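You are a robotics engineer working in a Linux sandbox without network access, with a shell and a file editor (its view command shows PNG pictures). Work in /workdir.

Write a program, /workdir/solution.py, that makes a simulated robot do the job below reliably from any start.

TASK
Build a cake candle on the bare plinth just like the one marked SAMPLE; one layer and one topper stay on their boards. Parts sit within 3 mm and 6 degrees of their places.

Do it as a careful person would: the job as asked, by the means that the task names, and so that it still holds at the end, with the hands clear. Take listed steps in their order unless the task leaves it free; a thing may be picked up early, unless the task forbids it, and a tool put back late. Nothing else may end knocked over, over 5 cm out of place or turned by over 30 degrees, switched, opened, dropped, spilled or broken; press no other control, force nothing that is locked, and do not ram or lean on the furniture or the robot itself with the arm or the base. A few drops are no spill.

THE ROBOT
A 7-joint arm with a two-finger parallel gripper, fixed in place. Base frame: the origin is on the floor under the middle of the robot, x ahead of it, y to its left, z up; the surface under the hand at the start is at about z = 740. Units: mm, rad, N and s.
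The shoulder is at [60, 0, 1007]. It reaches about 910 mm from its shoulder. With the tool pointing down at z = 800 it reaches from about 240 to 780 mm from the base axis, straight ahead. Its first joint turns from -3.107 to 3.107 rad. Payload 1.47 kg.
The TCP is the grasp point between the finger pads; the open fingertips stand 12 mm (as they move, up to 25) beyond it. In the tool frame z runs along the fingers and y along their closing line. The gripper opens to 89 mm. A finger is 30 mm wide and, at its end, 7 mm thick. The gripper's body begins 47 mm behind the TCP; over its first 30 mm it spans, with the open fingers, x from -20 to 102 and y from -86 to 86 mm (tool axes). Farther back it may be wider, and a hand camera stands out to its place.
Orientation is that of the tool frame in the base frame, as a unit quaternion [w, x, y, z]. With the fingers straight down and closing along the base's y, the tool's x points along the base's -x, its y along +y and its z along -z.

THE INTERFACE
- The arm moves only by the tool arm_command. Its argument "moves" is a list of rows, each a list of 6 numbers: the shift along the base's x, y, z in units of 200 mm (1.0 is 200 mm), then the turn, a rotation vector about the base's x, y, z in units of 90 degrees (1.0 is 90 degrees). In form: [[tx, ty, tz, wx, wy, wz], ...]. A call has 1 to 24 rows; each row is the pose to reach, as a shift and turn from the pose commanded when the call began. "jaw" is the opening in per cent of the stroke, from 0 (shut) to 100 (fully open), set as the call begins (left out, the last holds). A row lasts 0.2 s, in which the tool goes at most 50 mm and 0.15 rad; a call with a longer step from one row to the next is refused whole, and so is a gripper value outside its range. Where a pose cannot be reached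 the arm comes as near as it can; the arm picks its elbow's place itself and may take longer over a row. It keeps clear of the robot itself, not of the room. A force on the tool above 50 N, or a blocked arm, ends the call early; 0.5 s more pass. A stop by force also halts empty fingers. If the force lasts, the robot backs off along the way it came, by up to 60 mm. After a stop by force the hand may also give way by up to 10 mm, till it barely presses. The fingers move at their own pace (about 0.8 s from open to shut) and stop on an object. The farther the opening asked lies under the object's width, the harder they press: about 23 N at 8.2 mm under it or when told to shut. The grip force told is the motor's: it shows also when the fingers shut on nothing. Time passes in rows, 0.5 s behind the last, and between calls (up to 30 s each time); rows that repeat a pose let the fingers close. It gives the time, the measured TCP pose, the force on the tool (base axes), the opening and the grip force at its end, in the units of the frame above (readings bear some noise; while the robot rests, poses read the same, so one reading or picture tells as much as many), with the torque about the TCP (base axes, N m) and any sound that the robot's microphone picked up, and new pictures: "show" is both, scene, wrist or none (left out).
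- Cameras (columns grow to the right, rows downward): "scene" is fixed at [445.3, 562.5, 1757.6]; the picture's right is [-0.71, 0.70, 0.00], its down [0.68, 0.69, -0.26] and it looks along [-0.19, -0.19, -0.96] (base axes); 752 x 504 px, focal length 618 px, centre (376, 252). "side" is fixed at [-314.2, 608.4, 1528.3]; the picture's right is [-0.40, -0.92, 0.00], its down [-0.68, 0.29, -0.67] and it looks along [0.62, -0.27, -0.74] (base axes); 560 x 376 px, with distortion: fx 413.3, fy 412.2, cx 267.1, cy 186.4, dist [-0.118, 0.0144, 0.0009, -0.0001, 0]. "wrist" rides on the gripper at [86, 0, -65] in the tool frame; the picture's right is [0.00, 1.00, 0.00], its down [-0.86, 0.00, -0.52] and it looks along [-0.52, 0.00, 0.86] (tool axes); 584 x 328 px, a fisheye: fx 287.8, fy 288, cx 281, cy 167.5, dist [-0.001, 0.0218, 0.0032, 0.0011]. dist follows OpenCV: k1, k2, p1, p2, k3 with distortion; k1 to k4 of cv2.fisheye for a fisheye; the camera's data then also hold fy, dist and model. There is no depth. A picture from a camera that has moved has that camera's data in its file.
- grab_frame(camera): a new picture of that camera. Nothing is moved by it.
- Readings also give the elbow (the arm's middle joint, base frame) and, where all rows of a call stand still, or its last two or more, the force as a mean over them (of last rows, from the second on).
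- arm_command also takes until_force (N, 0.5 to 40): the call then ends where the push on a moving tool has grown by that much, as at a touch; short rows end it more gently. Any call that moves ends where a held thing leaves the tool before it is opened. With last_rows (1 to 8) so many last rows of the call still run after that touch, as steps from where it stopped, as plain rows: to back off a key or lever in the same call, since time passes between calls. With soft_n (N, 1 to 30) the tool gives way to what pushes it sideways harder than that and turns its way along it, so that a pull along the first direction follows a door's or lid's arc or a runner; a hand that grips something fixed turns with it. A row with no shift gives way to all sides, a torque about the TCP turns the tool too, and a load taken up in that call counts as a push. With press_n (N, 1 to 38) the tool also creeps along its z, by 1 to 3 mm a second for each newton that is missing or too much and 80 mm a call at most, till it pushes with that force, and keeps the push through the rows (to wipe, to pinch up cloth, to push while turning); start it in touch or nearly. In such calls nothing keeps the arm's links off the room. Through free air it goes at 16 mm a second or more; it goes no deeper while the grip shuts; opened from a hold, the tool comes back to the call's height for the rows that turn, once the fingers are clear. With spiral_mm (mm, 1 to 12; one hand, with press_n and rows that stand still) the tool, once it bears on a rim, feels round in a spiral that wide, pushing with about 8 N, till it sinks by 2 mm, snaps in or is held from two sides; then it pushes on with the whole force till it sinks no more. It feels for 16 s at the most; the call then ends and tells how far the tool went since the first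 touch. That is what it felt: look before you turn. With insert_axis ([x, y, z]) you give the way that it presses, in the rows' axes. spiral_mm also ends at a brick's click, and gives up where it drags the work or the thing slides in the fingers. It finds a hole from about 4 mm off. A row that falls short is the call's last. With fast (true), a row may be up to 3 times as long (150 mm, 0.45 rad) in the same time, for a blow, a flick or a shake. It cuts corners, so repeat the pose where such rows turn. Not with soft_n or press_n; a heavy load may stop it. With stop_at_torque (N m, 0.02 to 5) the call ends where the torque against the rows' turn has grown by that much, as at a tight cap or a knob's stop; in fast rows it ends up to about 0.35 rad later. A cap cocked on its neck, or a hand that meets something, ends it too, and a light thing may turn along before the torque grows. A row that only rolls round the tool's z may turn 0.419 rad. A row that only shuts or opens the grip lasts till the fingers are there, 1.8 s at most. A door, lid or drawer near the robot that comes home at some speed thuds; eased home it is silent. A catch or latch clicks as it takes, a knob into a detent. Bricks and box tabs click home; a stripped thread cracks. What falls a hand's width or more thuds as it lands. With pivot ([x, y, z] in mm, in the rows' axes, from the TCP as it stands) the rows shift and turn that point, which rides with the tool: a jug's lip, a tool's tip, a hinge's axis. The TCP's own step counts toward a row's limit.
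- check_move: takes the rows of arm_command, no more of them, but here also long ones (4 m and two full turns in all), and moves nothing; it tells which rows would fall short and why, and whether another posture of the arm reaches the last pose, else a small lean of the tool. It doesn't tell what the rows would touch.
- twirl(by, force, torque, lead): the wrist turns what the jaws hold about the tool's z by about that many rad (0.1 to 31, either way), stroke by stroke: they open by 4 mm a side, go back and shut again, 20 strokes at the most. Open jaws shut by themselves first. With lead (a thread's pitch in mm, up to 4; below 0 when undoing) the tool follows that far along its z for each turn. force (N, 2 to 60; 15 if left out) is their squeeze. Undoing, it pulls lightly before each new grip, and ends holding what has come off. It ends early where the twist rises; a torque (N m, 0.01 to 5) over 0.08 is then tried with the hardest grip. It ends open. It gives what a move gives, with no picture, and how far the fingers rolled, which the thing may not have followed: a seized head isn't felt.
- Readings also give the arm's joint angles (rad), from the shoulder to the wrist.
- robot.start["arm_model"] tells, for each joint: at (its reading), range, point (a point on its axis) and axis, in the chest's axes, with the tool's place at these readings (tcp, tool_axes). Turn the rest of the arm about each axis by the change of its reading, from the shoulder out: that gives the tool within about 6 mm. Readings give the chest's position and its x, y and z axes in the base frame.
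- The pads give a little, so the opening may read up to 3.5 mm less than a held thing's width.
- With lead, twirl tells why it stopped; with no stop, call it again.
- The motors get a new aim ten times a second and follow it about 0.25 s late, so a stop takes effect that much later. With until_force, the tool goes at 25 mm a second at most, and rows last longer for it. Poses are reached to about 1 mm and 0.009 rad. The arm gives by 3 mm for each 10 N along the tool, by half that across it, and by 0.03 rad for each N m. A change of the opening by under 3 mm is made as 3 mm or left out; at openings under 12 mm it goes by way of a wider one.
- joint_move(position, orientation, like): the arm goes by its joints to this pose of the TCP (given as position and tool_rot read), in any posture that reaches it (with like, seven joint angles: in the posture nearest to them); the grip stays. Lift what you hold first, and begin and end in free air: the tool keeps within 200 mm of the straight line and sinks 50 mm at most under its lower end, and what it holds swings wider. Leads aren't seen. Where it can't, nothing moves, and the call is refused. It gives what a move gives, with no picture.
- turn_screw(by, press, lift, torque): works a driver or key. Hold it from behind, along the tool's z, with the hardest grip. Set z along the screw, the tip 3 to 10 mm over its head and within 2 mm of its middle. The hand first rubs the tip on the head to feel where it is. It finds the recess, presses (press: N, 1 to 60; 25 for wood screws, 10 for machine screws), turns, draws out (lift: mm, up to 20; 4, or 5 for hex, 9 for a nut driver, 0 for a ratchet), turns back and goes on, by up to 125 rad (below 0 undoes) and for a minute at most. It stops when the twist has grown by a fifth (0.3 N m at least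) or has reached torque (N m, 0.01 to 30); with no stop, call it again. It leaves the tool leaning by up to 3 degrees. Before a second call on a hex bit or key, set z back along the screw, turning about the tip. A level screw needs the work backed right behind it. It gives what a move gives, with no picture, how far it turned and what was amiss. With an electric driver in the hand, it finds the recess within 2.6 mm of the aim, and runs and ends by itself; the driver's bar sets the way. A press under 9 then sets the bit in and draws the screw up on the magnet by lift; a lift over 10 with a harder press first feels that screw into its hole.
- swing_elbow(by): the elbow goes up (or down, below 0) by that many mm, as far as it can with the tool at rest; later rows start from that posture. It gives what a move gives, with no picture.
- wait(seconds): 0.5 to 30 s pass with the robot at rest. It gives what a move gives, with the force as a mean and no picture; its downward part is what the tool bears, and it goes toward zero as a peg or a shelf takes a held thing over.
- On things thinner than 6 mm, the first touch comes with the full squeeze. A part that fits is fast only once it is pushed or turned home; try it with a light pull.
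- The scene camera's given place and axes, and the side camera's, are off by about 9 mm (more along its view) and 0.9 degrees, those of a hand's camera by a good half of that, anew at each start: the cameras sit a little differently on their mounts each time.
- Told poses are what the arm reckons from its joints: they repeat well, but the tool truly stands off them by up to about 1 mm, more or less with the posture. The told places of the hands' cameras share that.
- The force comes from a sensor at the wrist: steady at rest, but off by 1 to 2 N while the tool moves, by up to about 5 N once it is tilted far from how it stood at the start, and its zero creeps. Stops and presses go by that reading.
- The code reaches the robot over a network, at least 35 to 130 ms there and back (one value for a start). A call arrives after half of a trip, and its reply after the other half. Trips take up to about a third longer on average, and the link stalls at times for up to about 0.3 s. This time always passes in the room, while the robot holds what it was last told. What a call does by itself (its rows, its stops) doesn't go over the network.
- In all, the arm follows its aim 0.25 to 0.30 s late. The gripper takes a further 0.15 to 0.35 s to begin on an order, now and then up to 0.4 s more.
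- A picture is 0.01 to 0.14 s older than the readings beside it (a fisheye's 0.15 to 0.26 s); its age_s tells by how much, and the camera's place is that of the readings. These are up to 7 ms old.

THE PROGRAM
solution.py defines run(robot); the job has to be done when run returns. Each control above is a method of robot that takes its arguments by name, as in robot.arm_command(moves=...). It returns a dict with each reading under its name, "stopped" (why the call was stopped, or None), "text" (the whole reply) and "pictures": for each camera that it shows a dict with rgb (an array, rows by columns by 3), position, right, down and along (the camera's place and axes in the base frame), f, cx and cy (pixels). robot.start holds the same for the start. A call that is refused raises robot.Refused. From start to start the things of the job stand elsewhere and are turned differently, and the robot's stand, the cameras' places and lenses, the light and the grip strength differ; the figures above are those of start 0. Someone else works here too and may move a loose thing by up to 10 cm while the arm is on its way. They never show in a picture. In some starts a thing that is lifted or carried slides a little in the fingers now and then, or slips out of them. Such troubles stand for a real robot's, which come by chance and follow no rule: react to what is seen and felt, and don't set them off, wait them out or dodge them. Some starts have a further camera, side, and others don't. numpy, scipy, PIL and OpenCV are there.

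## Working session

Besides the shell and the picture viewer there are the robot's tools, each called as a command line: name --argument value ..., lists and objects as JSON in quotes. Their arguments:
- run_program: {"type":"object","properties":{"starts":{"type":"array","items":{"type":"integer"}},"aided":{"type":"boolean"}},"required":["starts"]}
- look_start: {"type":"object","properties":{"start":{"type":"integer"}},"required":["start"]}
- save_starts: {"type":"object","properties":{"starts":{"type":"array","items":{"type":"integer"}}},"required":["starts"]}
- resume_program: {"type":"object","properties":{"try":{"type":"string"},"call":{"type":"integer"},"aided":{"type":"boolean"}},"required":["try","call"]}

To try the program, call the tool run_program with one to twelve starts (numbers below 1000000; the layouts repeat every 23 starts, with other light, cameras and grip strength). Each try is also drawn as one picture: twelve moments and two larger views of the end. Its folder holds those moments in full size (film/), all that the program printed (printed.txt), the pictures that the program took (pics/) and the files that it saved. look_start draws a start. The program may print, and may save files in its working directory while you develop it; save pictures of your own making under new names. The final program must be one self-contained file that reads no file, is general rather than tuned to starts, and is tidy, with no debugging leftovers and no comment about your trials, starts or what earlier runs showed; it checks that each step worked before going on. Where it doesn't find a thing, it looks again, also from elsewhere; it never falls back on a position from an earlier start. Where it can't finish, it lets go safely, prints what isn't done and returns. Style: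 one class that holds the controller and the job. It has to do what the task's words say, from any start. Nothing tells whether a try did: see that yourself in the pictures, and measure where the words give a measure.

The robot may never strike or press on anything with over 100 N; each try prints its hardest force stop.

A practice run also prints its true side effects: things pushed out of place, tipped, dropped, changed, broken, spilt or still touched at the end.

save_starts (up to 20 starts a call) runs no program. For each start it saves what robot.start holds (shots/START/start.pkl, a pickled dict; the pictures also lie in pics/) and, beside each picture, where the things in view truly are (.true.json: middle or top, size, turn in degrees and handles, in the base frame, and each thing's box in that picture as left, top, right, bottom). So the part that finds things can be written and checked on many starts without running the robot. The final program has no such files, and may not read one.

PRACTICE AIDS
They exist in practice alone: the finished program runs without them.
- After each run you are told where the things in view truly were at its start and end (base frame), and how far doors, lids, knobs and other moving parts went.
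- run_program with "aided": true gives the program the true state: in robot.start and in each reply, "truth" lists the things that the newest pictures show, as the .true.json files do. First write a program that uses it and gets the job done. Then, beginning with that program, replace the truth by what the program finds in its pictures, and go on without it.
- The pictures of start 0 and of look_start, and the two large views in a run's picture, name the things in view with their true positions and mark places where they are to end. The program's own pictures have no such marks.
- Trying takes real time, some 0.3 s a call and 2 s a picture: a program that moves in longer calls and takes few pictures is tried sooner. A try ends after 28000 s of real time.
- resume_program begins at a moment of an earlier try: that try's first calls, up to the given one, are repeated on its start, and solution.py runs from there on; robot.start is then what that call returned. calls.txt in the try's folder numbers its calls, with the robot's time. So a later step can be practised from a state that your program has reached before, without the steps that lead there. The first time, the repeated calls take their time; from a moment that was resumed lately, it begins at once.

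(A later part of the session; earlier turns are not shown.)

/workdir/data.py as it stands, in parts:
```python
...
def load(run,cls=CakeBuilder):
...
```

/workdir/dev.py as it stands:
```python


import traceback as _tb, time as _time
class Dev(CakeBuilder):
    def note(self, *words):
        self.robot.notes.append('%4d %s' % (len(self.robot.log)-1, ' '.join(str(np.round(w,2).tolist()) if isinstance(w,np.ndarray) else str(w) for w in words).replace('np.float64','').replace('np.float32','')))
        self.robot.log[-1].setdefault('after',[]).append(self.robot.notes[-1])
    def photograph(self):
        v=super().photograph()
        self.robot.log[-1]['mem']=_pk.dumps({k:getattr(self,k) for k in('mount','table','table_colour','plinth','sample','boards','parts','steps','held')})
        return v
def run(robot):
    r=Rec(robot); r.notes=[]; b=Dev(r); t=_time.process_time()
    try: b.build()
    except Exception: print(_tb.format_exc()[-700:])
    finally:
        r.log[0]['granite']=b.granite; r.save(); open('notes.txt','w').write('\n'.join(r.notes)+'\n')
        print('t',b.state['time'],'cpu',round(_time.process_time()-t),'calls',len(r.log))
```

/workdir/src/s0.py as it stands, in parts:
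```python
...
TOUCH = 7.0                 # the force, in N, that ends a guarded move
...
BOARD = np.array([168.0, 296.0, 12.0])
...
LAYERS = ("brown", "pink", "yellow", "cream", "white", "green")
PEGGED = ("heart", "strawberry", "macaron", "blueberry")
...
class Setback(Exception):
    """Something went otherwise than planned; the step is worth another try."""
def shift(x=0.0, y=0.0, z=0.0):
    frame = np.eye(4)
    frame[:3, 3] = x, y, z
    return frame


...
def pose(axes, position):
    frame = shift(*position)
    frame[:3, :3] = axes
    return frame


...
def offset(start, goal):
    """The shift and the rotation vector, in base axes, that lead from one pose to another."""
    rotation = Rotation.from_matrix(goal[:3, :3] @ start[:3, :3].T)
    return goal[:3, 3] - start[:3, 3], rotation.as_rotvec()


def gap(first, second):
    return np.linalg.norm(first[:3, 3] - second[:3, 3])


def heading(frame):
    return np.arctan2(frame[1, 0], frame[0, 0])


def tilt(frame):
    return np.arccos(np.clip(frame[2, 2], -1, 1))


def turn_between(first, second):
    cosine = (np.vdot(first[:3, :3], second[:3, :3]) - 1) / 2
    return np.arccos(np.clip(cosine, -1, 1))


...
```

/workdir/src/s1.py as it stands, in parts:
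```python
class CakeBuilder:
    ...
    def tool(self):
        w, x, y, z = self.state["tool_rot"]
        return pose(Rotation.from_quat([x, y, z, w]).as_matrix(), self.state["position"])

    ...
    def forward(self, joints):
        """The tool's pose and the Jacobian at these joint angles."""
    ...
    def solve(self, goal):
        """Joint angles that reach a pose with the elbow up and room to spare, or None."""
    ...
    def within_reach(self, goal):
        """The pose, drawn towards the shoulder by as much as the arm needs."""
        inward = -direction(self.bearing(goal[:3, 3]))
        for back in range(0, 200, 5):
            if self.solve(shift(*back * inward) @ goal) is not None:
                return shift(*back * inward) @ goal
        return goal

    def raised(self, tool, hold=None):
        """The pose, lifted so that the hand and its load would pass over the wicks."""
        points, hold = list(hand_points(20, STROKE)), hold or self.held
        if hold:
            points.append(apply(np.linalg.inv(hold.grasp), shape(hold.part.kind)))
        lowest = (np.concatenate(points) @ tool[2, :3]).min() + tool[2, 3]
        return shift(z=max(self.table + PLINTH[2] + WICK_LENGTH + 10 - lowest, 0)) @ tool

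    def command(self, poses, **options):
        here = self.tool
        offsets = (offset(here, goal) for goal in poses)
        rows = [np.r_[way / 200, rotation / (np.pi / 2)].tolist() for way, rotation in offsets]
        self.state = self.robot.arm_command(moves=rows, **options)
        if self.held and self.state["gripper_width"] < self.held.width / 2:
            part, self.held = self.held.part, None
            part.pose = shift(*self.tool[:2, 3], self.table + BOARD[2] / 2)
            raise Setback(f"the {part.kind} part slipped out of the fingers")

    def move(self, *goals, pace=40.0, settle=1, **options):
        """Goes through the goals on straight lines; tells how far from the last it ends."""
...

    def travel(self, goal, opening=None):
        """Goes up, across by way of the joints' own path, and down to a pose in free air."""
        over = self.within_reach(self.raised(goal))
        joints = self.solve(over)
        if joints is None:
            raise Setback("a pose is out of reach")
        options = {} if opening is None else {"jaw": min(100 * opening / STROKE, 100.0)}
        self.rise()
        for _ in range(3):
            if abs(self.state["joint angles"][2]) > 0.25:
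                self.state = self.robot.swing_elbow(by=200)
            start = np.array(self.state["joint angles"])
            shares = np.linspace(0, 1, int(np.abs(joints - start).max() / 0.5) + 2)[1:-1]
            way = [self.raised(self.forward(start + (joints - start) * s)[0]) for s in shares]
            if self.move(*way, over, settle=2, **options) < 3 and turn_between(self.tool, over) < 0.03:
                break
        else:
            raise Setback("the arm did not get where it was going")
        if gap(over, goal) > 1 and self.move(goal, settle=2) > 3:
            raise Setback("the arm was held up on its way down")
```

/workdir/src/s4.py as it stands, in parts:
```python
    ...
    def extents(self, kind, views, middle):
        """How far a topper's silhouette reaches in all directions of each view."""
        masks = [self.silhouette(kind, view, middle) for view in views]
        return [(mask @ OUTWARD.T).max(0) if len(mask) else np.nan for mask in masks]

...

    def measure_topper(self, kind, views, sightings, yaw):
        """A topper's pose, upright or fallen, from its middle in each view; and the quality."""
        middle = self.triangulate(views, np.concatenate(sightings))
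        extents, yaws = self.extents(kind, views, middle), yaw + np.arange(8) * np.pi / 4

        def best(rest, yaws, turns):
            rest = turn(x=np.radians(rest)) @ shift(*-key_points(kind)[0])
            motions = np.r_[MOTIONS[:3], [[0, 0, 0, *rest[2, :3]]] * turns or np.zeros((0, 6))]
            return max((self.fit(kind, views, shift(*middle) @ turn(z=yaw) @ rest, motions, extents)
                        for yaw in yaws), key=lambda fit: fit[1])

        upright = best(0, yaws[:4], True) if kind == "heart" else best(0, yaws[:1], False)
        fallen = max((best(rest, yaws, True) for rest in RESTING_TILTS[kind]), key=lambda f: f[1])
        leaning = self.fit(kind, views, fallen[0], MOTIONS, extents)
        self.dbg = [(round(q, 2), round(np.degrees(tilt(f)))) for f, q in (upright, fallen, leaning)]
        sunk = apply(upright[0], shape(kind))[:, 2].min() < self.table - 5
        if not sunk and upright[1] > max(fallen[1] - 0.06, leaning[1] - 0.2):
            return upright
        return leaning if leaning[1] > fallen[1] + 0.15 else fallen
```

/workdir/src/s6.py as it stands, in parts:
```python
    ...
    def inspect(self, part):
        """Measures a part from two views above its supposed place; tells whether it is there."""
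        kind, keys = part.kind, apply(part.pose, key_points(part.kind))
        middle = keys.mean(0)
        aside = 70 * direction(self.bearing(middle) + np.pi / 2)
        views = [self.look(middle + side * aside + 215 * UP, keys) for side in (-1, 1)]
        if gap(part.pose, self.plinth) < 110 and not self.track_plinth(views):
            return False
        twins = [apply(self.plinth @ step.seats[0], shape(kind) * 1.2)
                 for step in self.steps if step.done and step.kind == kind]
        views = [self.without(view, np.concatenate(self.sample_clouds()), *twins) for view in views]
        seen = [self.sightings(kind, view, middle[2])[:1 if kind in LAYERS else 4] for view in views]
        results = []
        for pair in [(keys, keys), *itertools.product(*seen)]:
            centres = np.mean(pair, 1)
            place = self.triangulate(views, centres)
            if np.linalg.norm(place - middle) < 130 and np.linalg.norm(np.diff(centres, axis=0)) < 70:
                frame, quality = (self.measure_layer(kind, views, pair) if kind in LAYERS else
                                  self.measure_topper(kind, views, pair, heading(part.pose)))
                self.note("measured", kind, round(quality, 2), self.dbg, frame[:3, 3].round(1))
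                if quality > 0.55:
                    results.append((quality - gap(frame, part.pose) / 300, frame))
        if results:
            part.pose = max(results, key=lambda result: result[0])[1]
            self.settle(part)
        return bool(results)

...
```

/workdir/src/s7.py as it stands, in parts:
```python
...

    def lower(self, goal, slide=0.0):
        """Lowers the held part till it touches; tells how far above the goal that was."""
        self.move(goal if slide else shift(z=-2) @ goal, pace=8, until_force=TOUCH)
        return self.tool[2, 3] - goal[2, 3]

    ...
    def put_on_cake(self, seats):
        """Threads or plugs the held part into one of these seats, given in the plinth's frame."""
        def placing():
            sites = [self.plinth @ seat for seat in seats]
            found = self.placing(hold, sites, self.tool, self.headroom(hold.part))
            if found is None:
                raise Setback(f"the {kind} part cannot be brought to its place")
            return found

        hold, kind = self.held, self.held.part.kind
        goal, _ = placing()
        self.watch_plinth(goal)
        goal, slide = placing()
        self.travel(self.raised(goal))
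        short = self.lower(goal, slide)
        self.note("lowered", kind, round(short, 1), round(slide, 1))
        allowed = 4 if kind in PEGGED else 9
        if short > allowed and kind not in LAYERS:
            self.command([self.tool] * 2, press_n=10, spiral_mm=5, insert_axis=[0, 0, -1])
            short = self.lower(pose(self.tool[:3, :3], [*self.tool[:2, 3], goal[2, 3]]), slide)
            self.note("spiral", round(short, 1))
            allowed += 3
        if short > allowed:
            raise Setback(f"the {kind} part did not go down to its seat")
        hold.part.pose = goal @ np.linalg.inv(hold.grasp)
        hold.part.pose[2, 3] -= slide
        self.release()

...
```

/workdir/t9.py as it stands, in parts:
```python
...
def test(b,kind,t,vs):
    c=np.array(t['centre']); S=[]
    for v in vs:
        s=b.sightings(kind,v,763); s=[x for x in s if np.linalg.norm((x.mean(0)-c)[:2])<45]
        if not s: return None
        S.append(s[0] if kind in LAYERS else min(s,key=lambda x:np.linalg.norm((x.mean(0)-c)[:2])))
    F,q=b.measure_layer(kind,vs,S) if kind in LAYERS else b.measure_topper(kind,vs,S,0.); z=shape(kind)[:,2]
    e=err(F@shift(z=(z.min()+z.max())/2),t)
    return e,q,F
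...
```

```bash
cd /workdir && cat runs/011_start121/notes.txt | cut -c1-130; echo; grep -v measured runs/011_start117/notes.txt | cut -c1-130
```

```text
  46 measured brown 0.85 ((0.85), (0.86), 14) [581.6, 359.8, 751.6]
  46 measured brown 0.85 ((0.85), (0.86), 4) [581.6, 359.8, 751.6]
  46 seat brown [212.3, -242.7, -4.0, 83.6]
  46 pick brown [0.0, 0.0, 24.1] 0.0
  50 close brown 0.79 [-1.2, 0.1, 0.0]
  57 plinth ((1.066), 12) [263.4, 412.4]
  59 lowered brown -0.3 19.9
  65 measured brown 0.82 ((0.82), (0.81), 2) [263.9, 412.5, 755.2]
  65 seat brown [0.2, -0.7, -0.0, 0.5]
  70 measured pink 0.91 ((0.91), (0.91), 4) [469.8, 245.1, 752.4]
  70 measured pink 0.91 ((0.91), (0.91), 4) [469.8, 245.1, 752.4]
  70 seat pink [54.0, -260.5, -16.0, 83.4]
  70 pick pink [0.0, 0.0, 24.1] 0.0
  73 close pink 0.88 [-0.9, 0.6, 0.0]
  79 plinth ((0.342), 12) [263.3, 412.5]
  81 lowered pink -0.0 7.9
  87 measured pink 0.91 ((0.91), (0.91), 1) [264.0, 412.5, 767.8]
  87 measured pink 0.91 ((0.91), (0.91), 1) [264.0, 412.5, 767.8]
  87 seat pink [0.8, -0.4, -0.0, 0.2]
  91 measured yellow 0.8 ((0.8), (0.81), 0) [146.8, 579.2, 753.8]
  91 measured yellow 0.8 ((0.8), (0.81), 0) [146.8, 579.2, 753.8]
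  91 seat yellow [16.1, 202.8, -28.0, 79.1]
  91 pick yellow [0.0, 0.0, 24.1] 0.0
  95 close yellow 0.81 [0.9, -0.0, 0.0]
 102 plinth ((0.206), 12) [263.2, 412.5]
 104 lowered yellow 0.5 0.0
 110 measured yellow 0.83 ((0.83), (0.85), 6) [264.2, 413.5, 779.1]
 110 measured yellow 0.83 ((0.83), (0.85), 6) [264.2, 413.5, 779.1]
 110 seat yellow [1.1, 0.5, -0.0, 0.2]
 115 measured cream 0.89 ((0.89), (0.89), 0) [525.3, 302.1, 753.0]
 115 measured cream 0.9 ((0.9), (0.89), 4) [525.3, 302.1, 753.0]
 115 seat cream [132.0, -251.4, -40.0, 83.7]
 115 pick cream [0.0, 0.0, 24.1] 0.0
 118 close cream 0.88 [-0.5, 1.2, 0.0]
 125 plinth ((0.262), 12) [264.1, 412.0]
 127 lowered cream 0.7 0.0
 133 measured cream 0.89 ((0.89), (0.89), 0) [263.9, 412.0, 790.6]
 133 measured cream 0.89 ((0.89), (0.89), 0) [263.9, 412.0, 790.6]
 133 seat cream [0.4, -1.4, -0.0, 0.4]
 137 measured white 0.72 ((0.72), (0.72), 1) [218.2, 624.1, 752.3]
 137 measured white 0.89 ((0.89), (0.9), 2) [198.3, 640.6, 752.5]
 137 seat white [94.9, 216.9, -52.0, 79.1]
 137 pick white [0.0, 0.0, 24.1] 0.0
 140 close white 0.87 [-0.0, 0.4, 0.0]
 146 plinth ((0.217), 12) [263.3, 412.4]
 148 lowered white 0.3 0.0
 155 measured white 0.83 ((0.83), (0.83), 1) [263.7, 412.7, 803.2]
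 155 measured white 0.83 ((0.83), (0.83), 1) [263.7, 412.7, 803.2]
 155 seat white [0.6, -0.0, -0.0, 0.3]
 160 measured heart 0.91 [((0.91), 0), ((0.51), 92), ((0.52), 34)] [386.3, 233.9, 751.6]
 160 measured heart 0.91 [((0.91), 0), ((0.51), 92), ((0.56), 31)] [386.4, 233.9, 751.5]
 160 seat heart [-18.2, -216.0, -64.0, 84.1]
 160 pick heart [0.0, 0.0, 27.9] 0.0
 163 close heart 0.84 [-0.2, 0.0, 0.0]
 169 plinth ((0.248), 12) [263.8, 412.1]
 171 lowered heart -0.2 0.0
 178 measured heart 0.95 [((0.95), 0), ((0.53), 92), ((0.77), 12)] [263.8, 411.9, 815.3]
 178 measured heart 0.95 [((0.95), 0), ((0.54), 92), ((0.77), 12)] [263.8, 411.9, 815.3]
 178 seat heart [0.3, -1.0, -0.0, 0.6]
 183 measured strawberry 0.86 [((0.86), 0), ((0.36), 101), ((0.8), 163)] [64.8, 561.3, 751.1]
 183 measured strawberry 0.86 [((0.86), 0), ((0.35), 101), ((0.8), 165)] [64.8, 561.3, 751.1]
 183 seat strawberry [-6.5, 240.8, -64.0, 5.6]
 183 pick strawberry [0.0, 0.0, 26.9] 0.0
 187 close strawberry 0.78 [0.2, 1.1, 0.0]
 194 plinth ((0.213), 12) [263.0, 413.1]
 197 lowered strawberry 6.7 0.0
 199 spiral -0.3
 206 measured strawberry 0.97 [((0.97), 0), ((0.43), 101), ((0.97), 172)] [220.0, 378.6, 814.6]
 206 measured strawberry 0.97 [((0.97), 0), ((0.43), 101), ((0.96), 173)] [220.1, 378.6, 814.6]
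 206 seat strawberry [-1.0, 1.0, -0.0, 2.5]
 210 measured macaron 0.94 [((0.94), 0), ((0.94), 180), ((0.95), 176)] [460.9, 161.3, 753.2]
 210 measured macaron 0.95 [((0.95), 0), ((0.95), 180), ((0.95), 176)] [460.9, 161.3, 753.2]
 210 seat macaron [-44.4, -317.7, -64.0, 7.2]
 210 pick macaron [0.0, 0.0, 29.4] 0.0
 213 close macaron 0.65 [-1.3, -0.2, 0.0]
 219 plinth ((0.182), 12) [263.1, 409.8]
 222 lowered macaron 8.5 0.0
 224 spiral -0.0
 233 measured macaron 0.96 [((0.96), 0), ((0.96), 180), ((0.97), 179)] [305.8, 441.0, 817.0]
 233 measured macaron 0.97 [((0.97), 0), ((0.97), 180), ((0.97), 180)] [305.8, 441.0, 817.0]
 233 seat macaron [0.7, -0.7, -0.0, 0.3]
 239 measured swirl 0.87 [((0.87), 0), ((0.76), 128), ((0.81), 148)] [105.1, 528.0, 752.6]
 239 measured swirl 0.88 [((0.88), 0), ((0.76), 128), ((0.82), 150)] [105.2, 528.0, 752.5]
 239 seat swirl [-28.6, 189.9, -64.0, 7.2]
 239 pick swirl [0.0, 0.0, 26.4] 0.0
 243 close swirl 0.55 [0.3, 0.2, 0.0]
 250 plinth ((0.237), 12) [262.9, 410.1]
 253 lowered swirl -0.7 0.0
 260 measured swirl 0.84 [((0.84), 0), ((0.76), 128), ((0.82), 153)] [242.3, 394.0, 815.0]
 260 measured swirl 0.84 [((0.84), 0), ((0.76), 128), ((0.82), 153)] [242.3, 394.0, 815.0]
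 260 seat swirl [-0.7, 0.2, -0.0, 0.3]
 264 measured swirl 0.77 [((0.77), 0), ((0.68), 128), ((0.77), 173)] [423.6, 197.7, 752.1]
 264 measured swirl 0.76 [((0.76), 0), ((0.68), 128), ((0.77), 173)] [423.6, 197.7, 752.3]
 264 seat swirl [-28.2, -265.9, -64.0, 7.4]
 264 pick swirl [0.0, 0.0, 26.4] 0.0
 267 close swirl 0.71 [0.3, -0.1, 0.0]
 273 plinth ((0.277), 12) [263.4, 409.5]
 275 lowered swirl -0.1 0.0
 283 measured swirl 0.7 [((0.7), 0), ((0.73), 128), ((0.75), 139)] [283.4, 424.6, 815.2]
 283 measured swirl 0.78 [((0.78), 0), ((0.75), 128), ((0.78), 154)] [283.5, 424.5, 815.2]
 283 seat swirl [-0.5, -0.1, -0.0, 0.3]

  48 seat brown [-289.0, -73.2, -4.0, 7.6]
  48 pick brown [0.0, 0.0, 24.1] 0.0
  51 close brown 0.79 [-0.6, 0.2, 0.0]
  58 plinth ((0.99), 12) [390.9, 506.6]
  60 lowered brown 0.2 19.9
  66 seat brown [0.0, 0.4, -0.0, 0.2]
  71 seat pink [-310.7, 85.7, -16.0, 7.6]
  71 pick pink [0.0, 0.0, 24.1] 0.0
  74 close pink 0.87 [-1.3, 0.6, 0.0]
  83 seat pink [-309.2, 86.0, -16.0, 6.2]
  83 pick pink [0.0, 0.0, 24.1] 0.0
  86 close pink 0.83 [-0.6, 0.3, 0.0]
  92 plinth ((0.274), 12) [390.5, 506.7]
  95 lowered pink 0.2 7.9
 102 seat pink [0.1, 0.3, -0.0, 0.5]
 108 seat yellow [228.0, 134.6, -28.0, 31.8]
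 108 pick yellow [0.0, 0.0, 24.1] 0.0
 112 close yellow 0.82 [-0.1, 0.1, 0.0]
 119 plinth ((0.246), 12) [390.4, 506.6]
 122 lowered yellow -0.2 0.0
 129 seat yellow [1.0, -0.2, -0.0, 0.4]
 134 seat cream [-299.7, 6.5, -40.0, 7.6]
 134 pick cream [0.0, 0.0, 24.1] 0.0
 137 close cream 0.83 [-1.0, 0.4, 0.0]
 143 plinth ((0.262), 12) [390.0, 506.5]
 145 lowered cream 0.1 0.0
 151 seat cream [0.5, 0.2, -0.0, 0.0]
 157 seat white [269.7, 66.3, -52.0, 31.6]
 157 pick white [0.0, 0.0, 24.1] 0.0
 161 close white 0.82 [0.4, 0.1, 0.0]
 168 plinth ((0.239), 12) [390.4, 506.9]
 170 lowered white -0.2 0.0
 176 seat white [0.3, -0.1, -0.0, 0.5]
 180 seat heart [-267.5, 157.6, -64.0, 6.4]
 180 pick heart [0.0, 0.0, 27.9] 0.0
 183 close heart 0.78 [0.1, -0.6, 0.0]
 193 seat heart [-103.4, 115.1, -67.0, 3.5]
 193 pick heart [0.0, 0.0, 27.9] 0.0
 197 close heart 0.75 [-0.2, 1.1, 0.0]
 203 plinth ((0.236), 12) [390.4, 506.5]
 205 lowered heart 0.1 0.0
 211 seat heart [0.4, -0.2, -0.0, 0.8]
 216 seat strawberry [288.1, 219.0, -64.0, 4.8]
 216 pick strawberry [0.0, 0.0, 26.9] 0.0
 220 close strawberry 0.76 [-0.1, 1.0, 0.0]
 226 plinth ((0.145), 12) [390.8, 506.5]
 228 lowered strawberry -0.2 0.0
 234 seat strawberry [-0.5, -0.6, -0.0, 0.2]
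 239 seat macaron [-423.0, 143.4, -64.0, 4.8]
 239 pick macaron [0.0, 0.0, 29.4] 0.0
 242 close macaron 0.58 [-0.8, -0.7, 0.0]
 249 plinth ((0.15), 12) [390.3, 506.6]
 251 lowered macaron 0.2 0.0
 257 seat macaron [-0.3, -0.2, -0.0, 0.2]
 262 seat swirl [217.7, 191.5, -64.0, 4.8]
 262 pick swirl [0.0, 0.0, 26.4] 0.0
 266 close swirl 0.49 [-0.1, 0.8, 0.0]
 273 plinth ((0.185), 12) [390.3, 506.7]
 276 lowered swirl -0.4 0.0
 282 seat swirl [0.2, 0.3, -0.0, 0.2]
 286 seat swirl [-344.4, 151.7, -64.0, 5.0]
 286 pick swirl [0.0, 0.0, 26.4] 0.0
 289 close swirl 0.68 [0.4, 0.0, 0.0]
 295 plinth ((0.212), 12) [390.1, 506.8]
 297 lowered swirl -0.2 0.0
 305 seat swirl [-0.9, -0.9, -0.0, 0.2]
```

View /workdir/runs/011_start121/film.png

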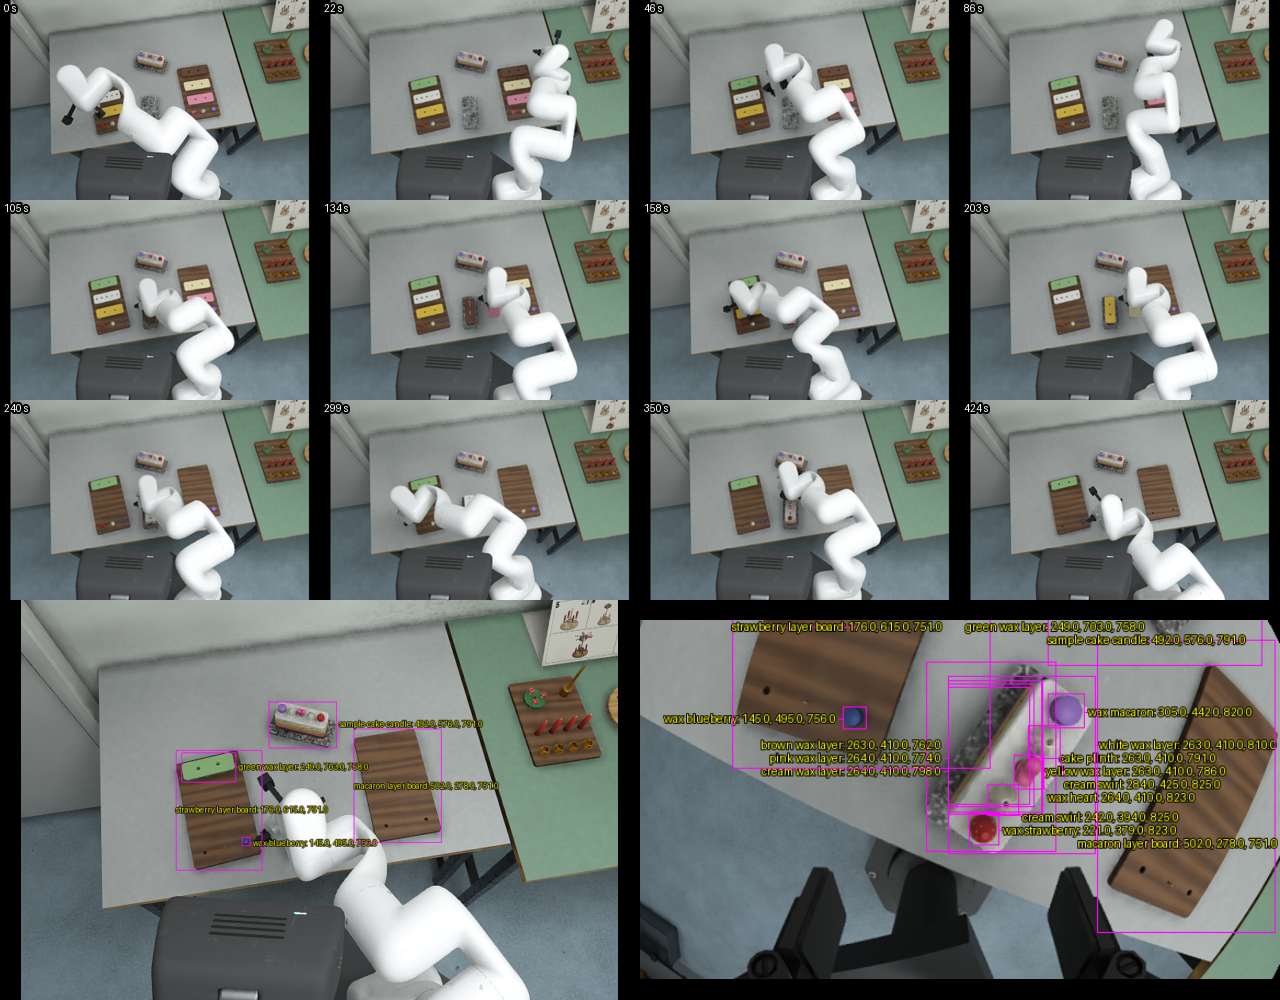

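```bash
cd /workdir && cat > lg.py <<'E'
import pickle,sys,numpy as np,glob
L=pickle.load(open(glob.glob('runs/*'+sys.argv[1]+'/log.pkl')[-1],'rb'))
for a in sys.argv[2:]:
    lo,hi=(map(int,a.split('-')) if '-' in a else (int(a),int(a)))
    for i in range(lo,min(hi+1,len(L))):
        e=L[i]; r=e['reply']; k={n:(len(v) if n=='moves' else v) for n,v in e['args'].items()}
        extra=[l for l in r.get('text','').split('\n') if l and l.split(':')[0] not in('time','position','tool_rot','contact_force','moment','gripper_width','grasp_force','joint angles','elbow','chest position','chest axes') and not l.startswith('joints allow') and 'picture' not in l]
        print(i,e['call'][:5],k,r.get('position',''),r.get('contact_force',''),r.get('gripper_width',''),np.round(r.get('joint angles',[]),1).tolist(),e.get('refused',''),*[x[:260] for x in extra])
E
python3 lg.py 011_start121 195-200 220-225; python3 - <<'E'
import pickle,collections
for s in (117,121):
    L=pickle.load(open(f'/workdir/runs/011_start{s}/log.pkl','rb')); print(collections.Counter(e['call'] for e in L))
    print([(i,round(L[i-1]['reply'].get('joint angles',L[i-2]['reply'].get('joint angles'))[2],2),round(e['reply']['joint angles'][2],2)) for i,e in enumerate(L) if e['call']=='swing_elbow'])
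E
```

```text
195 swing {'by': 200} [115.2, 420.1, 888.5] [0.6, 0.2, -0.1] 20.9 [1.1, -0.1, 0.4, 2.3, 0.0, 0.8, 0.2]  out of reach, approached as far as the arm can: row 1
196 arm_c {'moves': 5} [223.2, 379.7, 888.8] [0.1, 0.3, 0.1] 20.9 [0.9, -0.1, 0.2, 2.4, 0.0, 0.9, -0.1]  mean force: [0.54, 0.25, -0.08]
197 arm_c {'moves': 8, 'until_force': 7.0} [223.0, 380.0, 849.4] [-0.1, 0.1, 0.1] 20.9 [0.9, -0.0, 0.2, 2.4, 0.0, 0.7, -0.1]  stopped in row 7: the force on the tool changed by as much as was asked; the commanded pose now lies on the row's line, as far along as the tool got
198 arm_c {'moves': 2, 'press_n': 10, 'spiral_mm': 5, 'insert_axis': [0, 0, -1]} [219.3, 378.2, 842.6] [0.6, 0.2, 0.3] 20.9 [0.9, -0.0, 0.3, 2.4, -0.0, 0.7, -0.0]  mean force: [0.3, -0.88, 7.08] the tool went since the first touch: [-3.8, -2.2, 0.3] stopped in row 2: it sank and bears again, or is held from two sides; the commanded pose is now the measured one
199 arm_c {'moves': 2, 'until_force': 7.0} [219.4, 378.3, 842.4] [-0.4, -1.3, 3.9] 20.9 [0.9, -0.0, 0.3, 2.4, -0.0, 0.7, -0.0] 
200 arm_c {'moves': 3, 'jaw': 31.235955056179776} [219.4, 378.3, 842.5] [-0.2, 0.2, -0.1] 27.4 [0.9, -0.0, 0.3, 2.4, -0.0, 0.7, -0.0]  mean force: [0.04, 0.44, 0.04]
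220 swing {'by': 200} [318.8, 327.2, 890.7] [-0.2, 0.4, 0.2] 22.0 [0.6, -0.1, 0.3, 2.4, 0.0, 0.9, 0.7]  out of reach, approached as far as the arm can: row 1
221 arm_c {'moves': 5} [304.2, 440.8, 891.5] [0.0, 0.4, -0.2] 22.0 [0.7, 0.2, 0.4, 2.0, -0.1, 0.9, 1.0]  mean force: [-0.09, 0.72, 0.07]
222 arm_c {'moves': 8, 'until_force': 7.0} [305.2, 441.4, 853.7] [-0.2, 0.2, 0.4] 22.0 [0.7, 0.3, 0.3, 2.1, -0.1, 0.8, 1.0]  stopped in row 7: the force on the tool changed by as much as was asked; the commanded pose now lies on the row's line, as far along as the tool got
223 arm_c {'moves': 2, 'press_n': 10, 'spiral_mm': 5, 'insert_axis': [0, 0, -1]} [304.9, 441.3, 845.4] [-0.3, 0.0, 1.1] 22.0 [0.7, 0.3, 0.3, 2.1, -0.1, 0.8, 1.0]  mean force: [-1.28, -1.35, 5.52] the tool went since the first touch: [-0.7, -0.7, -8.0] stopped in row 2: it sank and bears again, or is held from two sides; the commanded pose is now the measured one
224 arm_c {'moves': 2, 'until_force': 7.0} [305.0, 441.4, 845.2] [-0.7, -0.8, 4.1] 22.0 [0.7, 0.3, 0.3, 2.1, -0.1, 0.8, 1.0] 
225 arm_c {'moves': 3, 'jaw': 32.13483146067416} [304.9, 441.4, 845.3] [0.1, 0.2, 0.2] 28.8 [0.7, 0.3, 0.3, 2.1, -0.1, 0.8, 1.0]  mean force: [-0.02, 0.35, 0.3]
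Counter({'arm_command': 188, 'grab_frame': 83, 'swing_elbow': 34, 'start': 1})
[(14, -0.46, -0.46), (17, -0.46, -0.46), (20, -0.25, -0.25), (27, -0.34, -0.34), (30, -0.58, -0.34), (37, 0.38, 0.38), (40, 0.51, 0.18), (44, -0.7, -0.5), (56, -0.36, -0.09), (67, 0.31, 0.31), (93, 0.27, 0.27), (100, 0.48, 0.48), (103, 0.59, 0.59), (106, 0.64, 0.64), (109, 0.72, 0.72), (117, 0.78, 0.51), (120, 0.42, 0.42), (125, 0.34, 0.34), (130, 0.29, 0.29), (152, 0.34, 0.34), (155, 0.28, 0.28), (158, 0.34, 0.34), (166, 0.52, 0.27), (189, 0.26, 0.26), (194, 0.29, 0.29), (214, 0.26, 0.26), (217, 0.39, 0.39), (237, -0.32, -0.32), (247, -0.37, -0.37), (260, 0.34, 0.34), (263, 0.48, 0.48), (271, 0.32, 0.32), (274, 0.3, 0.3), (303, 0.3, 0.3)]
Counter({'arm_command': 174, 'grab_frame': 77, 'swing_elbow': 32, 'start': 1})
[(12, -0.32, -0.32), (15, -0.54, -0.54), (18, -0.5, -0.5), (21, -0.29, -0.28), (36, -0.3, -0.3), (41, -0.38, -0.38), (44, -0.82, -0.64), (47, -0.53, -0.53), (55, -0.72, -0.37), (68, -0.34, -0.34), (92, 0.28, 0.28), (100, 0.3, 0.3), (113, -0.36, -0.36), (123, -0.42, -0.42), (153, -0.27, -0.27), (158, -0.39, -0.18), (174, 0.34, 0.34), (181, 0.41, 0.41), (184, 0.54, 0.54), (192, 0.42, 0.42), (195, 0.38, 0.38), (202, 0.26, 0.26), (220, 0.33, 0.33), (228, 0.36, 0.36), (231, 0.26, 0.26), (234, 0.38, 0.38), (237, 0.49, 0.49), (240, 0.63, 0.63), (248, 0.54, 0.54), (251, 0.39, 0.39), (256, 0.33, 0.33), (279, 0.25, 0.25)]
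```

```bash
cd /workdir && python3 - <<'E'
s=open('src/s1.py').read()
a=s.index("        for _ in range(3):\n            if abs(self.state");b=s.index("        if gap(over, goal) > 1")
s=s[:a]+'''        for again in (False, True):
            if again or abs(self.state["joint angles"][2]) > 0.6:
                self.repose(over)
            start = np.array(self.state["joint angles"])
            shares = np.linspace(0, 1, int(np.abs(joints - start).max() / 0.5) + 2)[1:-1]
            way = [self.raised(self.forward(start + (joints - start) * s)[0]) for s in shares]
            if self.move(*way, over, settle=2, **options) < 3 and turn_between(self.tool, over) < 0.03:
                break
        else:
            raise Setback("the arm did not get where it was going")
'''+s[b:]
s=s.replace('''    def travel(self''','''    def repose(self, goal):
        """Goes by the joints to a pose well above the goal, so as to bring the elbow up again."""
        start, goal = (self.within_reach(shift(z=55) @ end) for end in (self.tool, goal))
        self.move(start, settle=0)
        x, y, z, w = Rotation.from_matrix(goal[:3, :3]).as_quat()
        self.update(self.robot.joint_move(position=goal[:3, 3].tolist(), orientation=[w, x, y, z],
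                                          like=self.solve(goal).tolist()))

    def travel(self''')
s=s.replace('''    def command(self, poses, **options):
        here = self.tool
        offsets = (offset(here, goal) for goal in poses)
        rows = [np.r_[way / 200, rotation / (np.pi / 2)].tolist() for way, rotation in offsets]
        self.state = self.robot.arm_command(moves=rows, **options)
        if self.held and self.state["gripper_width"] < self.held.width / 2:
            part, self.held = self.held.part, None
            part.pose = shift(*self.tool[:2, 3], self.table + BOARD[2] / 2)
            raise Setback(f"the {part.kind} part slipped out of the fingers")
''','''    def update(self, reply):
        """Takes in the readings after a move, and notices when the load has been lost."""
        self.state = reply
        if self.held and reply["gripper_width"] < self.held.width / 2:
            part, self.held = self.held.part, None
            part.pose = shift(*self.tool[:2, 3], self.table + BOARD[2] / 2)
            raise Setback(f"the {part.kind} part slipped out of the fingers")

    def command(self, poses, **options):
        offsets = [offset(self.tool, goal) for goal in poses]
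        rows = [np.r_[way / 200, rotation / (np.pi / 2)].tolist() for way, rotation in offsets]
        self.update(self.robot.arm_command(moves=rows, **options))
''')
s=s.replace('''                return shift(*back * inward) @ goal
        return goal
''','''                return shift(*back * inward) @ goal
        return goal
''')
open('src/s1.py','w').write(s)
s=open('src/s7.py').read()
a=s.index("        allowed = 4 if kind");b=s.index("        hold.part.pose = goal @")
s=s[:a]+'''        if kind in PEGGED and short > 2:
            short = self.lower(goal, slide, 2 * TOUCH)
            self.note("pushed", round(short, 1))
        if kind not in LAYERS and short > 7:
            self.command([self.tool] * 2, press_n=10, spiral_mm=5, insert_axis=[0, 0, -1])
            short = self.lower(pose(goal[:3, :3], [*self.tool[:2, 3], goal[2, 3]]), slide)
            self.note("spiral", round(short, 1))
        if short > (7 if kind in PEGGED else 12):
            raise Setback(f"the {kind} part did not go down to its seat")
'''+s[b:]
s=s.replace("def lower(self, goal, slide=0.0):","def lower(self, goal, slide=0.0, force=TOUCH):").replace("self.move(goal if slide else shift(z=-2) @ goal, pace=8, until_force=TOUCH)","self.move(goal if slide else shift(z=-2) @ goal, pace=8, until_force=force)")
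open('src/s7.py','w').write(s)

s=open('src/s4.py').read()
s=s.replace('''    def measure_topper(self, kind, views, sightings, yaw):''','''    def measure_topper(self, kind, views, sightings, supposed):''').replace("self.extents(kind, views, middle), yaw + np.arange(8) * np.pi / 4","self.extents(kind, views, middle), np.arange(8) * np.pi / 4")
s=s.replace('''        if not sunk and upright[1] > max(fallen[1] - 0.06, leaning[1] - 0.2):''','''        credit = 0.2 if tilt(supposed) < 0.1 and gap(supposed, upright[0]) < 3 else 0.06
        if not sunk and upright[1] + credit > max(fallen[1], leaning[1] - 0.15):''')
open('src/s4.py','w').write(s)
s=open('src/s6.py').read()
s=s.replace("pair, heading(part.pose))","pair, part.pose)")
open('src/s6.py','w').write(s)
E
sed -i 's/b.measure_topper(kind,vs,S,0.)/b.measure_topper(kind,vs,S,np.eye(4))/' t9.py; python3 build.py rec.py dev.py && python3 -c "import solution"
```

```text
(no output)
```

run_program --starts '[142,149,158,155]'

```text
start 142: the program ran to its end; ended at 432 s after 261 calls; force stops 0; side effects: none; picture: runs/012_start142/film.png
truly, at the start (base frame, mm): cake plinth middle [493.0, 521.0, 791.0], turned 33.0 degrees; brown wax layer middle [700.0, 385.0, 758.0], turned -49.0 degrees; pink wax layer middle [579.0, 280.0, 758.0], turned -49.0 degrees; yellow wax layer middle [217.0, 655.0, 758.0], turned -56.0 degrees; cream wax layer middle [639.0, 333.0, 758.0], turned -49.0 degrees; white wax layer middle [284.0, 700.0, 758.0], turned -56.0 degrees; cream swirl middle [163.0, 618.0, 761.0], turned -56.0 degrees; cream swirl middle [529.0, 237.0, 761.0], turned -49.0 degrees; wax macaron middle [563.0, 198.0, 756.0], turned -49.0 degrees; wax heart middle [495.0,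 276.0, 759.0], turned -49.0 degrees; wax strawberry middle [133.0, 661.0, 759.0], turned -56.0 degrees
truly, at the end (base frame, mm): cake plinth middle [474.0, 533.0, 791.0], turned 34.0 degrees; brown wax layer middle [474.0, 534.0, 762.0], turned 34.0 degrees; pink wax layer middle [474.0, 534.0, 774.0], turned -146.0 degrees; yellow wax layer middle [217.0, 655.0, 758.0], turned -56.0 degrees; cream wax layer middle [498.0, 436.0, 755.0], turned 120.0 degrees; white wax layer middle [284.0, 700.0, 758.0], turned -56.0 degrees; cream swirl middle [163.0, 618.0, 761.0], turned -56.0 degrees; cream swirl middle [529.0, 237.0, 761.0], turned -49.0 degrees; wax macaron middle [563.0, 198.0, 756.0], turned -49.0 degrees; wax heart middle [495.0, 276.0, 759.0], turned -49.0 degrees; wax strawberry middle [133.0, 661.0, 759.0], turned -56.0 degrees; sample cake candle middle [646.0, 623.0, 791.0], turned -38.0 degrees; green wax layer middle [350.0, 744.0, 758.0], turned -56.0 degrees; macaron layer board middle [614.0, 311.0, 751.0], turned -49.0 degrees; strawberry layer board middle [255.0, 680.0, 751.0], turned -56.0 degrees; wax blueberry middle [192.0, 575.0, 756.0], turned -56.0 degrees
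The sample, from the bottom up: brown, pink, yellow, cream, white, heart, strawberry, macaron
Trying again: the cream part slipped out of the fingers.
Trying again: the brown part slipped out of the fingers.
Stopped: the pink part could not be put in its place. Not in place: pink, yellow, cream, white, heart, strawberry, macaron, swirl, swirl.
t 431.6 cpu 49 calls 262

start 149: the program ran to its end; ended at 509 s after 305 calls; force stops 0; side effects: none; picture: runs/012_start149/film.png
truly, at the start (base frame, mm): cake plinth middle [438.0, 579.0, 791.0], turned -21.0 degrees; brown wax layer middle [741.0, 399.0, 758.0], turned -66.0 degrees; pink wax layer middle [594.0, 334.0, 758.0], turned -66.0 degrees; yellow wax layer middle [183.0, 647.0, 758.0], turned -53.0 degrees; cream wax layer middle [667.0, 367.0, 758.0], turned -66.0 degrees; white wax layer middle [247.0, 694.0, 758.0], turned -53.0 degrees; cream swirl middle [130.0, 607.0, 761.0], turned -53.0 degrees; cream swirl middle [534.0, 307.0, 761.0], turned -66.0 degrees; wax macaron middle [555.0, 260.0, 756.0], turned -66.0 degrees; wax heart middle [513.0, 355.0, 759.0], turned -66.0 degrees; wax strawberry middle [99.0, 649.0, 759.0], turned -53.0 degrees; wax blueberry middle [161.0, 565.0, 756.0], turned -53.0 degrees; strawberry layer board middle [220.0, 674.0, 751.0], turned -53.0 degrees
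truly, at the end (base frame, mm): cake plinth middle [439.0, 579.0, 791.0], turned -21.0 degrees; brown wax layer middle [439.0, 579.0, 762.0], turned -22.0 degrees; pink wax layer middle [439.0, 579.0, 774.0], turned -21.0 degrees; yellow wax layer middle [439.0, 580.0, 786.0], turned -21.0 degrees; cream wax layer middle [439.0, 579.0, 798.0], turned -21.0 degrees; white wax layer middle [439.0, 579.0, 810.0], turned -21.0 degrees; cream swirl middle [463.0, 570.0, 825.0], turned 15.0 degrees; cream swirl middle [415.0, 589.0, 825.0], turned -118.0 degrees; wax macaron middle [391.0, 598.0, 820.0], turned -88.0 degrees; wax heart middle [440.0, 579.0, 823.0], turned -21.0 degrees; wax strawberry middle [488.0, 561.0, 823.0], turned -15.0 degrees; green wax layer middle [311.0, 742.0, 758.0], turned -53.0 degrees; strawberry layer board middle [220.0, 674.0, 751.0], turned -53.0 degrees; wax blueberry middle [161.0, 565.0, 756.0], turned -53.0 degrees; sample cake candle middle [574.0, 676.0, 791.0], turned -58.0 degrees; macaron layer board middle [636.0, 353.0, 751.0], turned -66.0 degrees
The sample, from the bottom up: brown, pink, yellow, cream, white, heart, strawberry, macaron
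The cake candle is finished.
t 508.6 cpu 54 calls 306

start 158: the program ran to its end; ended at 89 s after 51 calls; force stops 0; side effects: none; picture: runs/012_start158/film.png
truly, at the start (base frame, mm): cake plinth middle [425.0, 519.0, 791.0], turned 19.0 degrees; brown wax layer middle [610.0, 455.0, 758.0], turned -44.0 degrees; pink wax layer middle [499.0, 340.0, 758.0], turned -44.0 degrees; yellow wax layer middle [183.0, 680.0, 758.0], turned -33.0 degrees; cream wax layer middle [555.0, 398.0, 758.0], turned -44.0 degrees; white wax layer middle [227.0, 747.0, 758.0], turned -33.0 degrees; cream swirl middle [147.0, 624.0, 761.0], turned -33.0 degrees; cream swirl middle [454.0, 292.0, 761.0], turned -44.0 degrees; wax macaron middle [491.0, 256.0, 756.0], turned -44.0 degrees; wax heart middle [416.0, 328.0, 759.0], turned -44.0 degrees; wax strawberry middle [103.0, 653.0, 759.0], turned -33.0 degrees; macaron layer board middle [531.0, 373.0, 751.0], turned -44.0 degrees
truly, at the end (base frame, mm): cake plinth middle [425.0, 519.0, 791.0], turned 19.0 degrees; brown wax layer middle [610.0, 455.0, 758.0], turned -44.0 degrees; pink wax layer middle [499.0, 340.0, 758.0], turned -44.0 degrees; yellow wax layer middle [183.0, 680.0, 758.0], turned -33.0 degrees; cream wax layer middle [555.0, 398.0, 758.0], turned -44.0 degrees; white wax layer middle [227.0, 747.0, 758.0], turned -33.0 degrees; cream swirl middle [147.0, 624.0, 761.0], turned -33.0 degrees; cream swirl middle [454.0, 292.0, 761.0], turned -44.0 degrees; wax macaron middle [491.0, 256.0, 756.0], turned -44.0 degrees; wax heart middle [416.0, 328.0, 759.0], turned -44.0 degrees; wax strawberry middle [103.0, 653.0, 759.0], turned -33.0 degrees; wax blueberry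 middle [190.0, 596.0, 756.0], turned -33.0 degrees; strawberry layer board middle [208.0, 718.0, 751.0], turned -33.0 degrees; green wax layer middle [271.0, 813.0, 758.0], turned -33.0 degrees
Stopped: it found no way there; nothing moved. Not in place: all parts.
t 89.2 cpu 12 calls 52

start 155: the program ran to its end; ended at 177 s after 99 calls; force stops 0; side effects: none; picture: runs/012_start155/film.png
truly, at the start (base frame, mm): cake plinth middle [418.0, 517.0, 791.0], turned -47.0 degrees; brown wax layer middle [723.0, 425.0, 758.0], turned -46.0 degrees; pink wax layer middle [607.0, 315.0, 758.0], turned -46.0 degrees; yellow wax layer middle [256.0, 660.0, 758.0], turned -46.0 degrees; cream wax layer middle [665.0, 370.0, 758.0], turned -46.0 degrees; white wax layer middle [314.0, 716.0, 758.0], turned -46.0 degrees; cream swirl middle [209.0, 615.0, 761.0], turned -46.0 degrees; cream swirl middle [560.0, 269.0, 761.0], turned -46.0 degrees; wax macaron middle [595.0, 231.0, 756.0], turned -46.0 degrees; wax heart middle [501.0, 241.0, 756.0], turned -54.0 degrees; wax strawberry middle [173.0, 653.0, 759.0], turned -46.0 degrees
truly, at the end (base frame, mm): cake plinth middle [418.0, 517.0, 791.0], turned -47.0 degrees; brown wax layer middle [723.0, 425.0, 758.0], turned -46.0 degrees; pink wax layer middle [607.0, 315.0, 758.0], turned -46.0 degrees; yellow wax layer middle [256.0, 660.0, 758.0], turned -46.0 degrees; cream wax layer middle [665.0, 370.0, 758.0], turned -46.0 degrees; white wax layer middle [314.0, 716.0, 758.0], turned -46.0 degrees; cream swirl middle [209.0, 615.0, 761.0], turned -46.0 degrees; cream swirl middle [560.0, 269.0, 761.0], turned -46.0 degrees; wax macaron middle [595.0, 231.0, 756.0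], turned -46.0 degrees; wax heart middle [501.0, 241.0, 756.0], turned -54.0 degrees; wax strawberry middle [173.0, 653.0, 759.0], turned -46.0 degrees; macaron layer board middle [640.0, 346.0, 751.0], turned -46.0 degrees; sample cake candle middle [572.0, 632.0, 791.0], turned -35.0 degrees; wax blueberry middle [245.0, 577.0, 756.0], turned -46.0 degrees; strawberry layer board middle [290.0, 692.0, 751.0], turned -46.0 degrees; green wax layer middle [372.0, 771.0, 758.0], turned -46.0 degrees
The sample, from the bottom up: brown, pink, yellow, cream, white, heart, strawberry, macaron
Trying again: the cream part is in the way.
Trying again: the cream part is in the way.
Trying again: the cream part is in the way.
Trying again: the cream part is in the way.
Trying again: the cream part is in the way.
Trying again: the cream part is in the way.
Trying again: the cream part is in the way.
Trying again: the cream part is in the way.
Stopped: the brown part could not be put in its place. Not in place: brown, pink, yellow, cream, white, heart, strawberry, macaron, swirl, swirl.
t 176.8 cpu 64 calls 100
```

```bash
cd /workdir && cut -c1-120 runs/012_start142/notes.txt | awk '!s[$0]++' | head -90; echo; python3 lg.py 012_start158 46-52; echo; head -8 runs/012_start155/notes.txt
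```

```text
  66 measured brown 0.83 ((0.83), (0.84), 8) [700.4, 383.9, 751.6]
  66 measured brown 0.36 ((0.36), (0.38), 44) [713.9, 358.8, 645.3]
  66 seat brown [99.2, -227.8, -4.0, 82.0]
  70 measured cream 0.88 ((0.88), (0.89), 9) [639.8, 332.0, 751.8]
  70 measured cream 0.88 ((0.88), (0.89), 7) [639.8, 332.0, 751.8]
  70 pick cream [0.0, 0.0, 24.1] 0.0
  73 close cream 0.89 [-0.9, 0.3, 0.0]
  84 measured brown 0.83 ((0.83), (0.84), 9) [700.2, 384.6, 751.8]
  84 seat brown [99.5, -227.1, -4.0, 82.0]
  84 hook 0.3 32 40
  94 measured brown 0.87 ((0.87), (0.88), 2) [669.4, 357.5, 751.6]
  94 measured brown 0.87 ((0.87), (0.88), 0) [669.3, 357.5, 751.6]
  94 seat brown [58.9, -233.1, -4.0, 82.3]
  94 pick brown [0.0, 0.0, 24.1] 0.0
  97 close brown 0.82 [-0.3, 0.6, 0.0]
 105 measured brown 0.37 ((0.37), (0.37), 29) [670.5, 357.5, 747.8]
 105 measured brown 0.87 ((0.87), (0.89), 1) [669.2, 358.5, 751.7]
 105 seat brown [59.3, -232.1, -4.0, 82.5]
 105 pick brown [0.0, 0.0, 24.1] 0.0
 108 close brown 0.81 [-0.6, 0.4, 0.0]
 114 plinth ((1.045), 12) [492.9, 520.5]
 116 lowered brown -0.6 19.9
 122 measured brown 0.82 ((0.82), (0.82), 3) [493.4, 520.9, 754.9]
 122 seat brown [0.1, 0.3, 0.0, 0.1]
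 126 measured pink 0.63 ((0.63), (0.63), 2) [579.1, 279.4, 751.9]
 126 seat pink [-59.4, -249.0, -15.0, 81.8]
 126 pick pink [0.0, 0.0, 24.1] 0.0
 129 close pink 0.67 [-0.5, 0.3, 0.0]
 135 plinth ((0.259), 12) [493.1, 520.4]
 137 lowered pink 5.6 7.9
 143 measured pink 0.89 ((0.67), (0.89), 16) [494.3, 519.3, 778.4]
 143 seat pink [-0.0, -1.4, 12.4, 16.1]
 143 pick pink [-2.3, 0.0, 20.9] 0.15
 146 close pink 0.81 [-0.1, 0.1, 0.0]
 152 plinth ((0.2), 12) [492.9, 521.6]
 154 lowered pink 1.8 14.6
 160 measured pink 0.89 ((0.73), (0.89), 15) [492.8, 521.0, 775.7]
 160 measured pink 0.89 ((0.73), (0.89), 15) [492.8, 520.9, 775.7]
 160 seat pink [-0.5, -1.4, 10.2, 15.1]
 160 pick pink [6.4, 0.0, 23.8] 0.15
 163 close pink 0.81 [0.3, 0.1, 0.0]
 169 plinth ((0.202), 12) [493.3, 521.9]
 171 lowered pink 4.6 11.8
 177 measured pink 0.89 ((0.74), (0.89), 15) [493.1, 521.5, 774.0]
 177 seat pink [0.3, -1.0, 8.9, 14.9]
 177 pick pink [-5.0, 0.0, 24.1] 0.0
 180 close pink 0.82 [0.3, -0.4, 0.0]
 186 plinth ((0.217), 12) [486.9, 526.3]
 188 lowered pink 7.6 7.9
 194 measured pink 0.89 ((0.76), (0.89), 15) [487.6, 525.5, 773.0]
 194 seat pink [-0.1, -1.2, 6.9, 14.7]
 194 pick pink [0.0, 0.0, 25.6] 0.0
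 197 close pink 0.83 [-0.0, -0.1, 0.0]
 203 plinth ((0.221), 12) [485.8, 528.4]
 205 lowered pink 7.7 6.4
 211 measured pink 0.88 ((0.75), (0.88), 13) [486.8, 527.8, 773.4]
 211 measured pink 0.88 ((0.75), (0.88), 13) [486.8, 527.8, 773.5]
 211 seat pink [-0.5, -1.0, 6.7, 12.8]
 211 pick pink [0.0, 0.0, 25.6] 0.0
 214 close pink 0.85 [-0.4, -0.5, 0.0]
 220 plinth ((0.224), 12) [486.2, 528.6]
 222 lowered pink 5.3 6.4
 228 measured pink 0.87 ((0.74), (0.87), 15) [486.7, 527.7, 773.9]
 228 measured pink 0.88 ((0.74), (0.88), 14) [486.7, 527.7, 773.6]
 228 seat pink [-0.4, -0.9, 6.5, 13.7]
 228 pick pink [0.0, 0.0, 25.6] 0.0
 231 close pink 0.83 [-0.2, -0.5, 0.0]
 237 plinth ((0.224), 12) [484.1, 530.1]
 239 lowered pink 6.1 6.4
 245 measured pink 0.88 ((0.75), (0.88), 14) [485.1, 529.5, 774.4]
 245 measured pink 0.89 ((0.75), (0.89), 14) [485.1, 529.6, 774.3]
 245 seat pink [-0.0, -0.7, 7.2, 13.5]
 245 pick pink [15.0, 0.0, 24.1] 0.0
 249 close pink 0.89 [-0.5, -0.2, 0.0]
 257 plinth ((0.195), 12) [474.7, 532.7]
 259 lowered pink -0.0 7.9

46 arm_c {'moves': 12, 'jaw': 100.0} [433.2, 402.9, 962.4] [0.4, -0.3, 0.2] 88.8 [0.5, 0.1, 0.3, 2.1, -0.0, 0.6, 0.0]  mean force: [0.33, -0.01, 0.15]
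47 grab_ {'camera': 'wrist'}    []  taken
48 arm_c {'moves': 12, 'jaw': 100.0} [140.2, 541.8, 962.6] [0.3, -0.2, 0.3] 88.8 [0.8, 0.1, 0.6, 2.1, -0.1, 0.6, 0.0]  mean force: [-0.09, -0.23, 0.09]
49 grab_ {'camera': 'wrist'}    []  taken
50 arm_c {'moves': 2} [140.7, 541.2, 1017.7] [0.2, -0.2, -0.1] 88.8 [0.8, -0.0, 0.6, 2.0, 0.0, 0.8, -0.0] 
51 joint {'position': [-179.5988317893179, 493.6175514741198, 1017.3398633733667], 'orientation': [np.float64(-0.14347668307256695), np.float64(0.5222625097187055), np.float64(0.8358344355830837), np.float64(0.0896499227569163)], 'like': [2.022281742903693, -0.002105741060265842, 0.0, 2.012515955715405, 0.0010539051038818137, 0.7912100531747703, -0.0029335878928358206]}    [] it found no way there; nothing moved

  39 measured brown 0.86 ((0.86), (0.86), 9) [723.7, 423.8, 752.4]
  39 measured brown 0.86 ((0.86), (0.86), 9) [723.6, 423.8, 752.3]
  39 seat brown [-274.1, -162.3, -4.0, 1.3]
  43 measured cream 0.91 ((0.91), (0.91), 2) [665.6, 368.8, 752.7]
  43 measured cream 0.91 ((0.91), (0.91), 1) [665.6, 368.8, 752.7]
  47 measured brown 0.86 ((0.86), (0.87), 4) [723.6, 424.1, 752.0]
  47 measured brown 0.86 ((0.86), (0.87), 4) [723.6, 424.1, 752.0]
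  47 seat brown [-273.8, -162.4, -4.0, 1.3]
```

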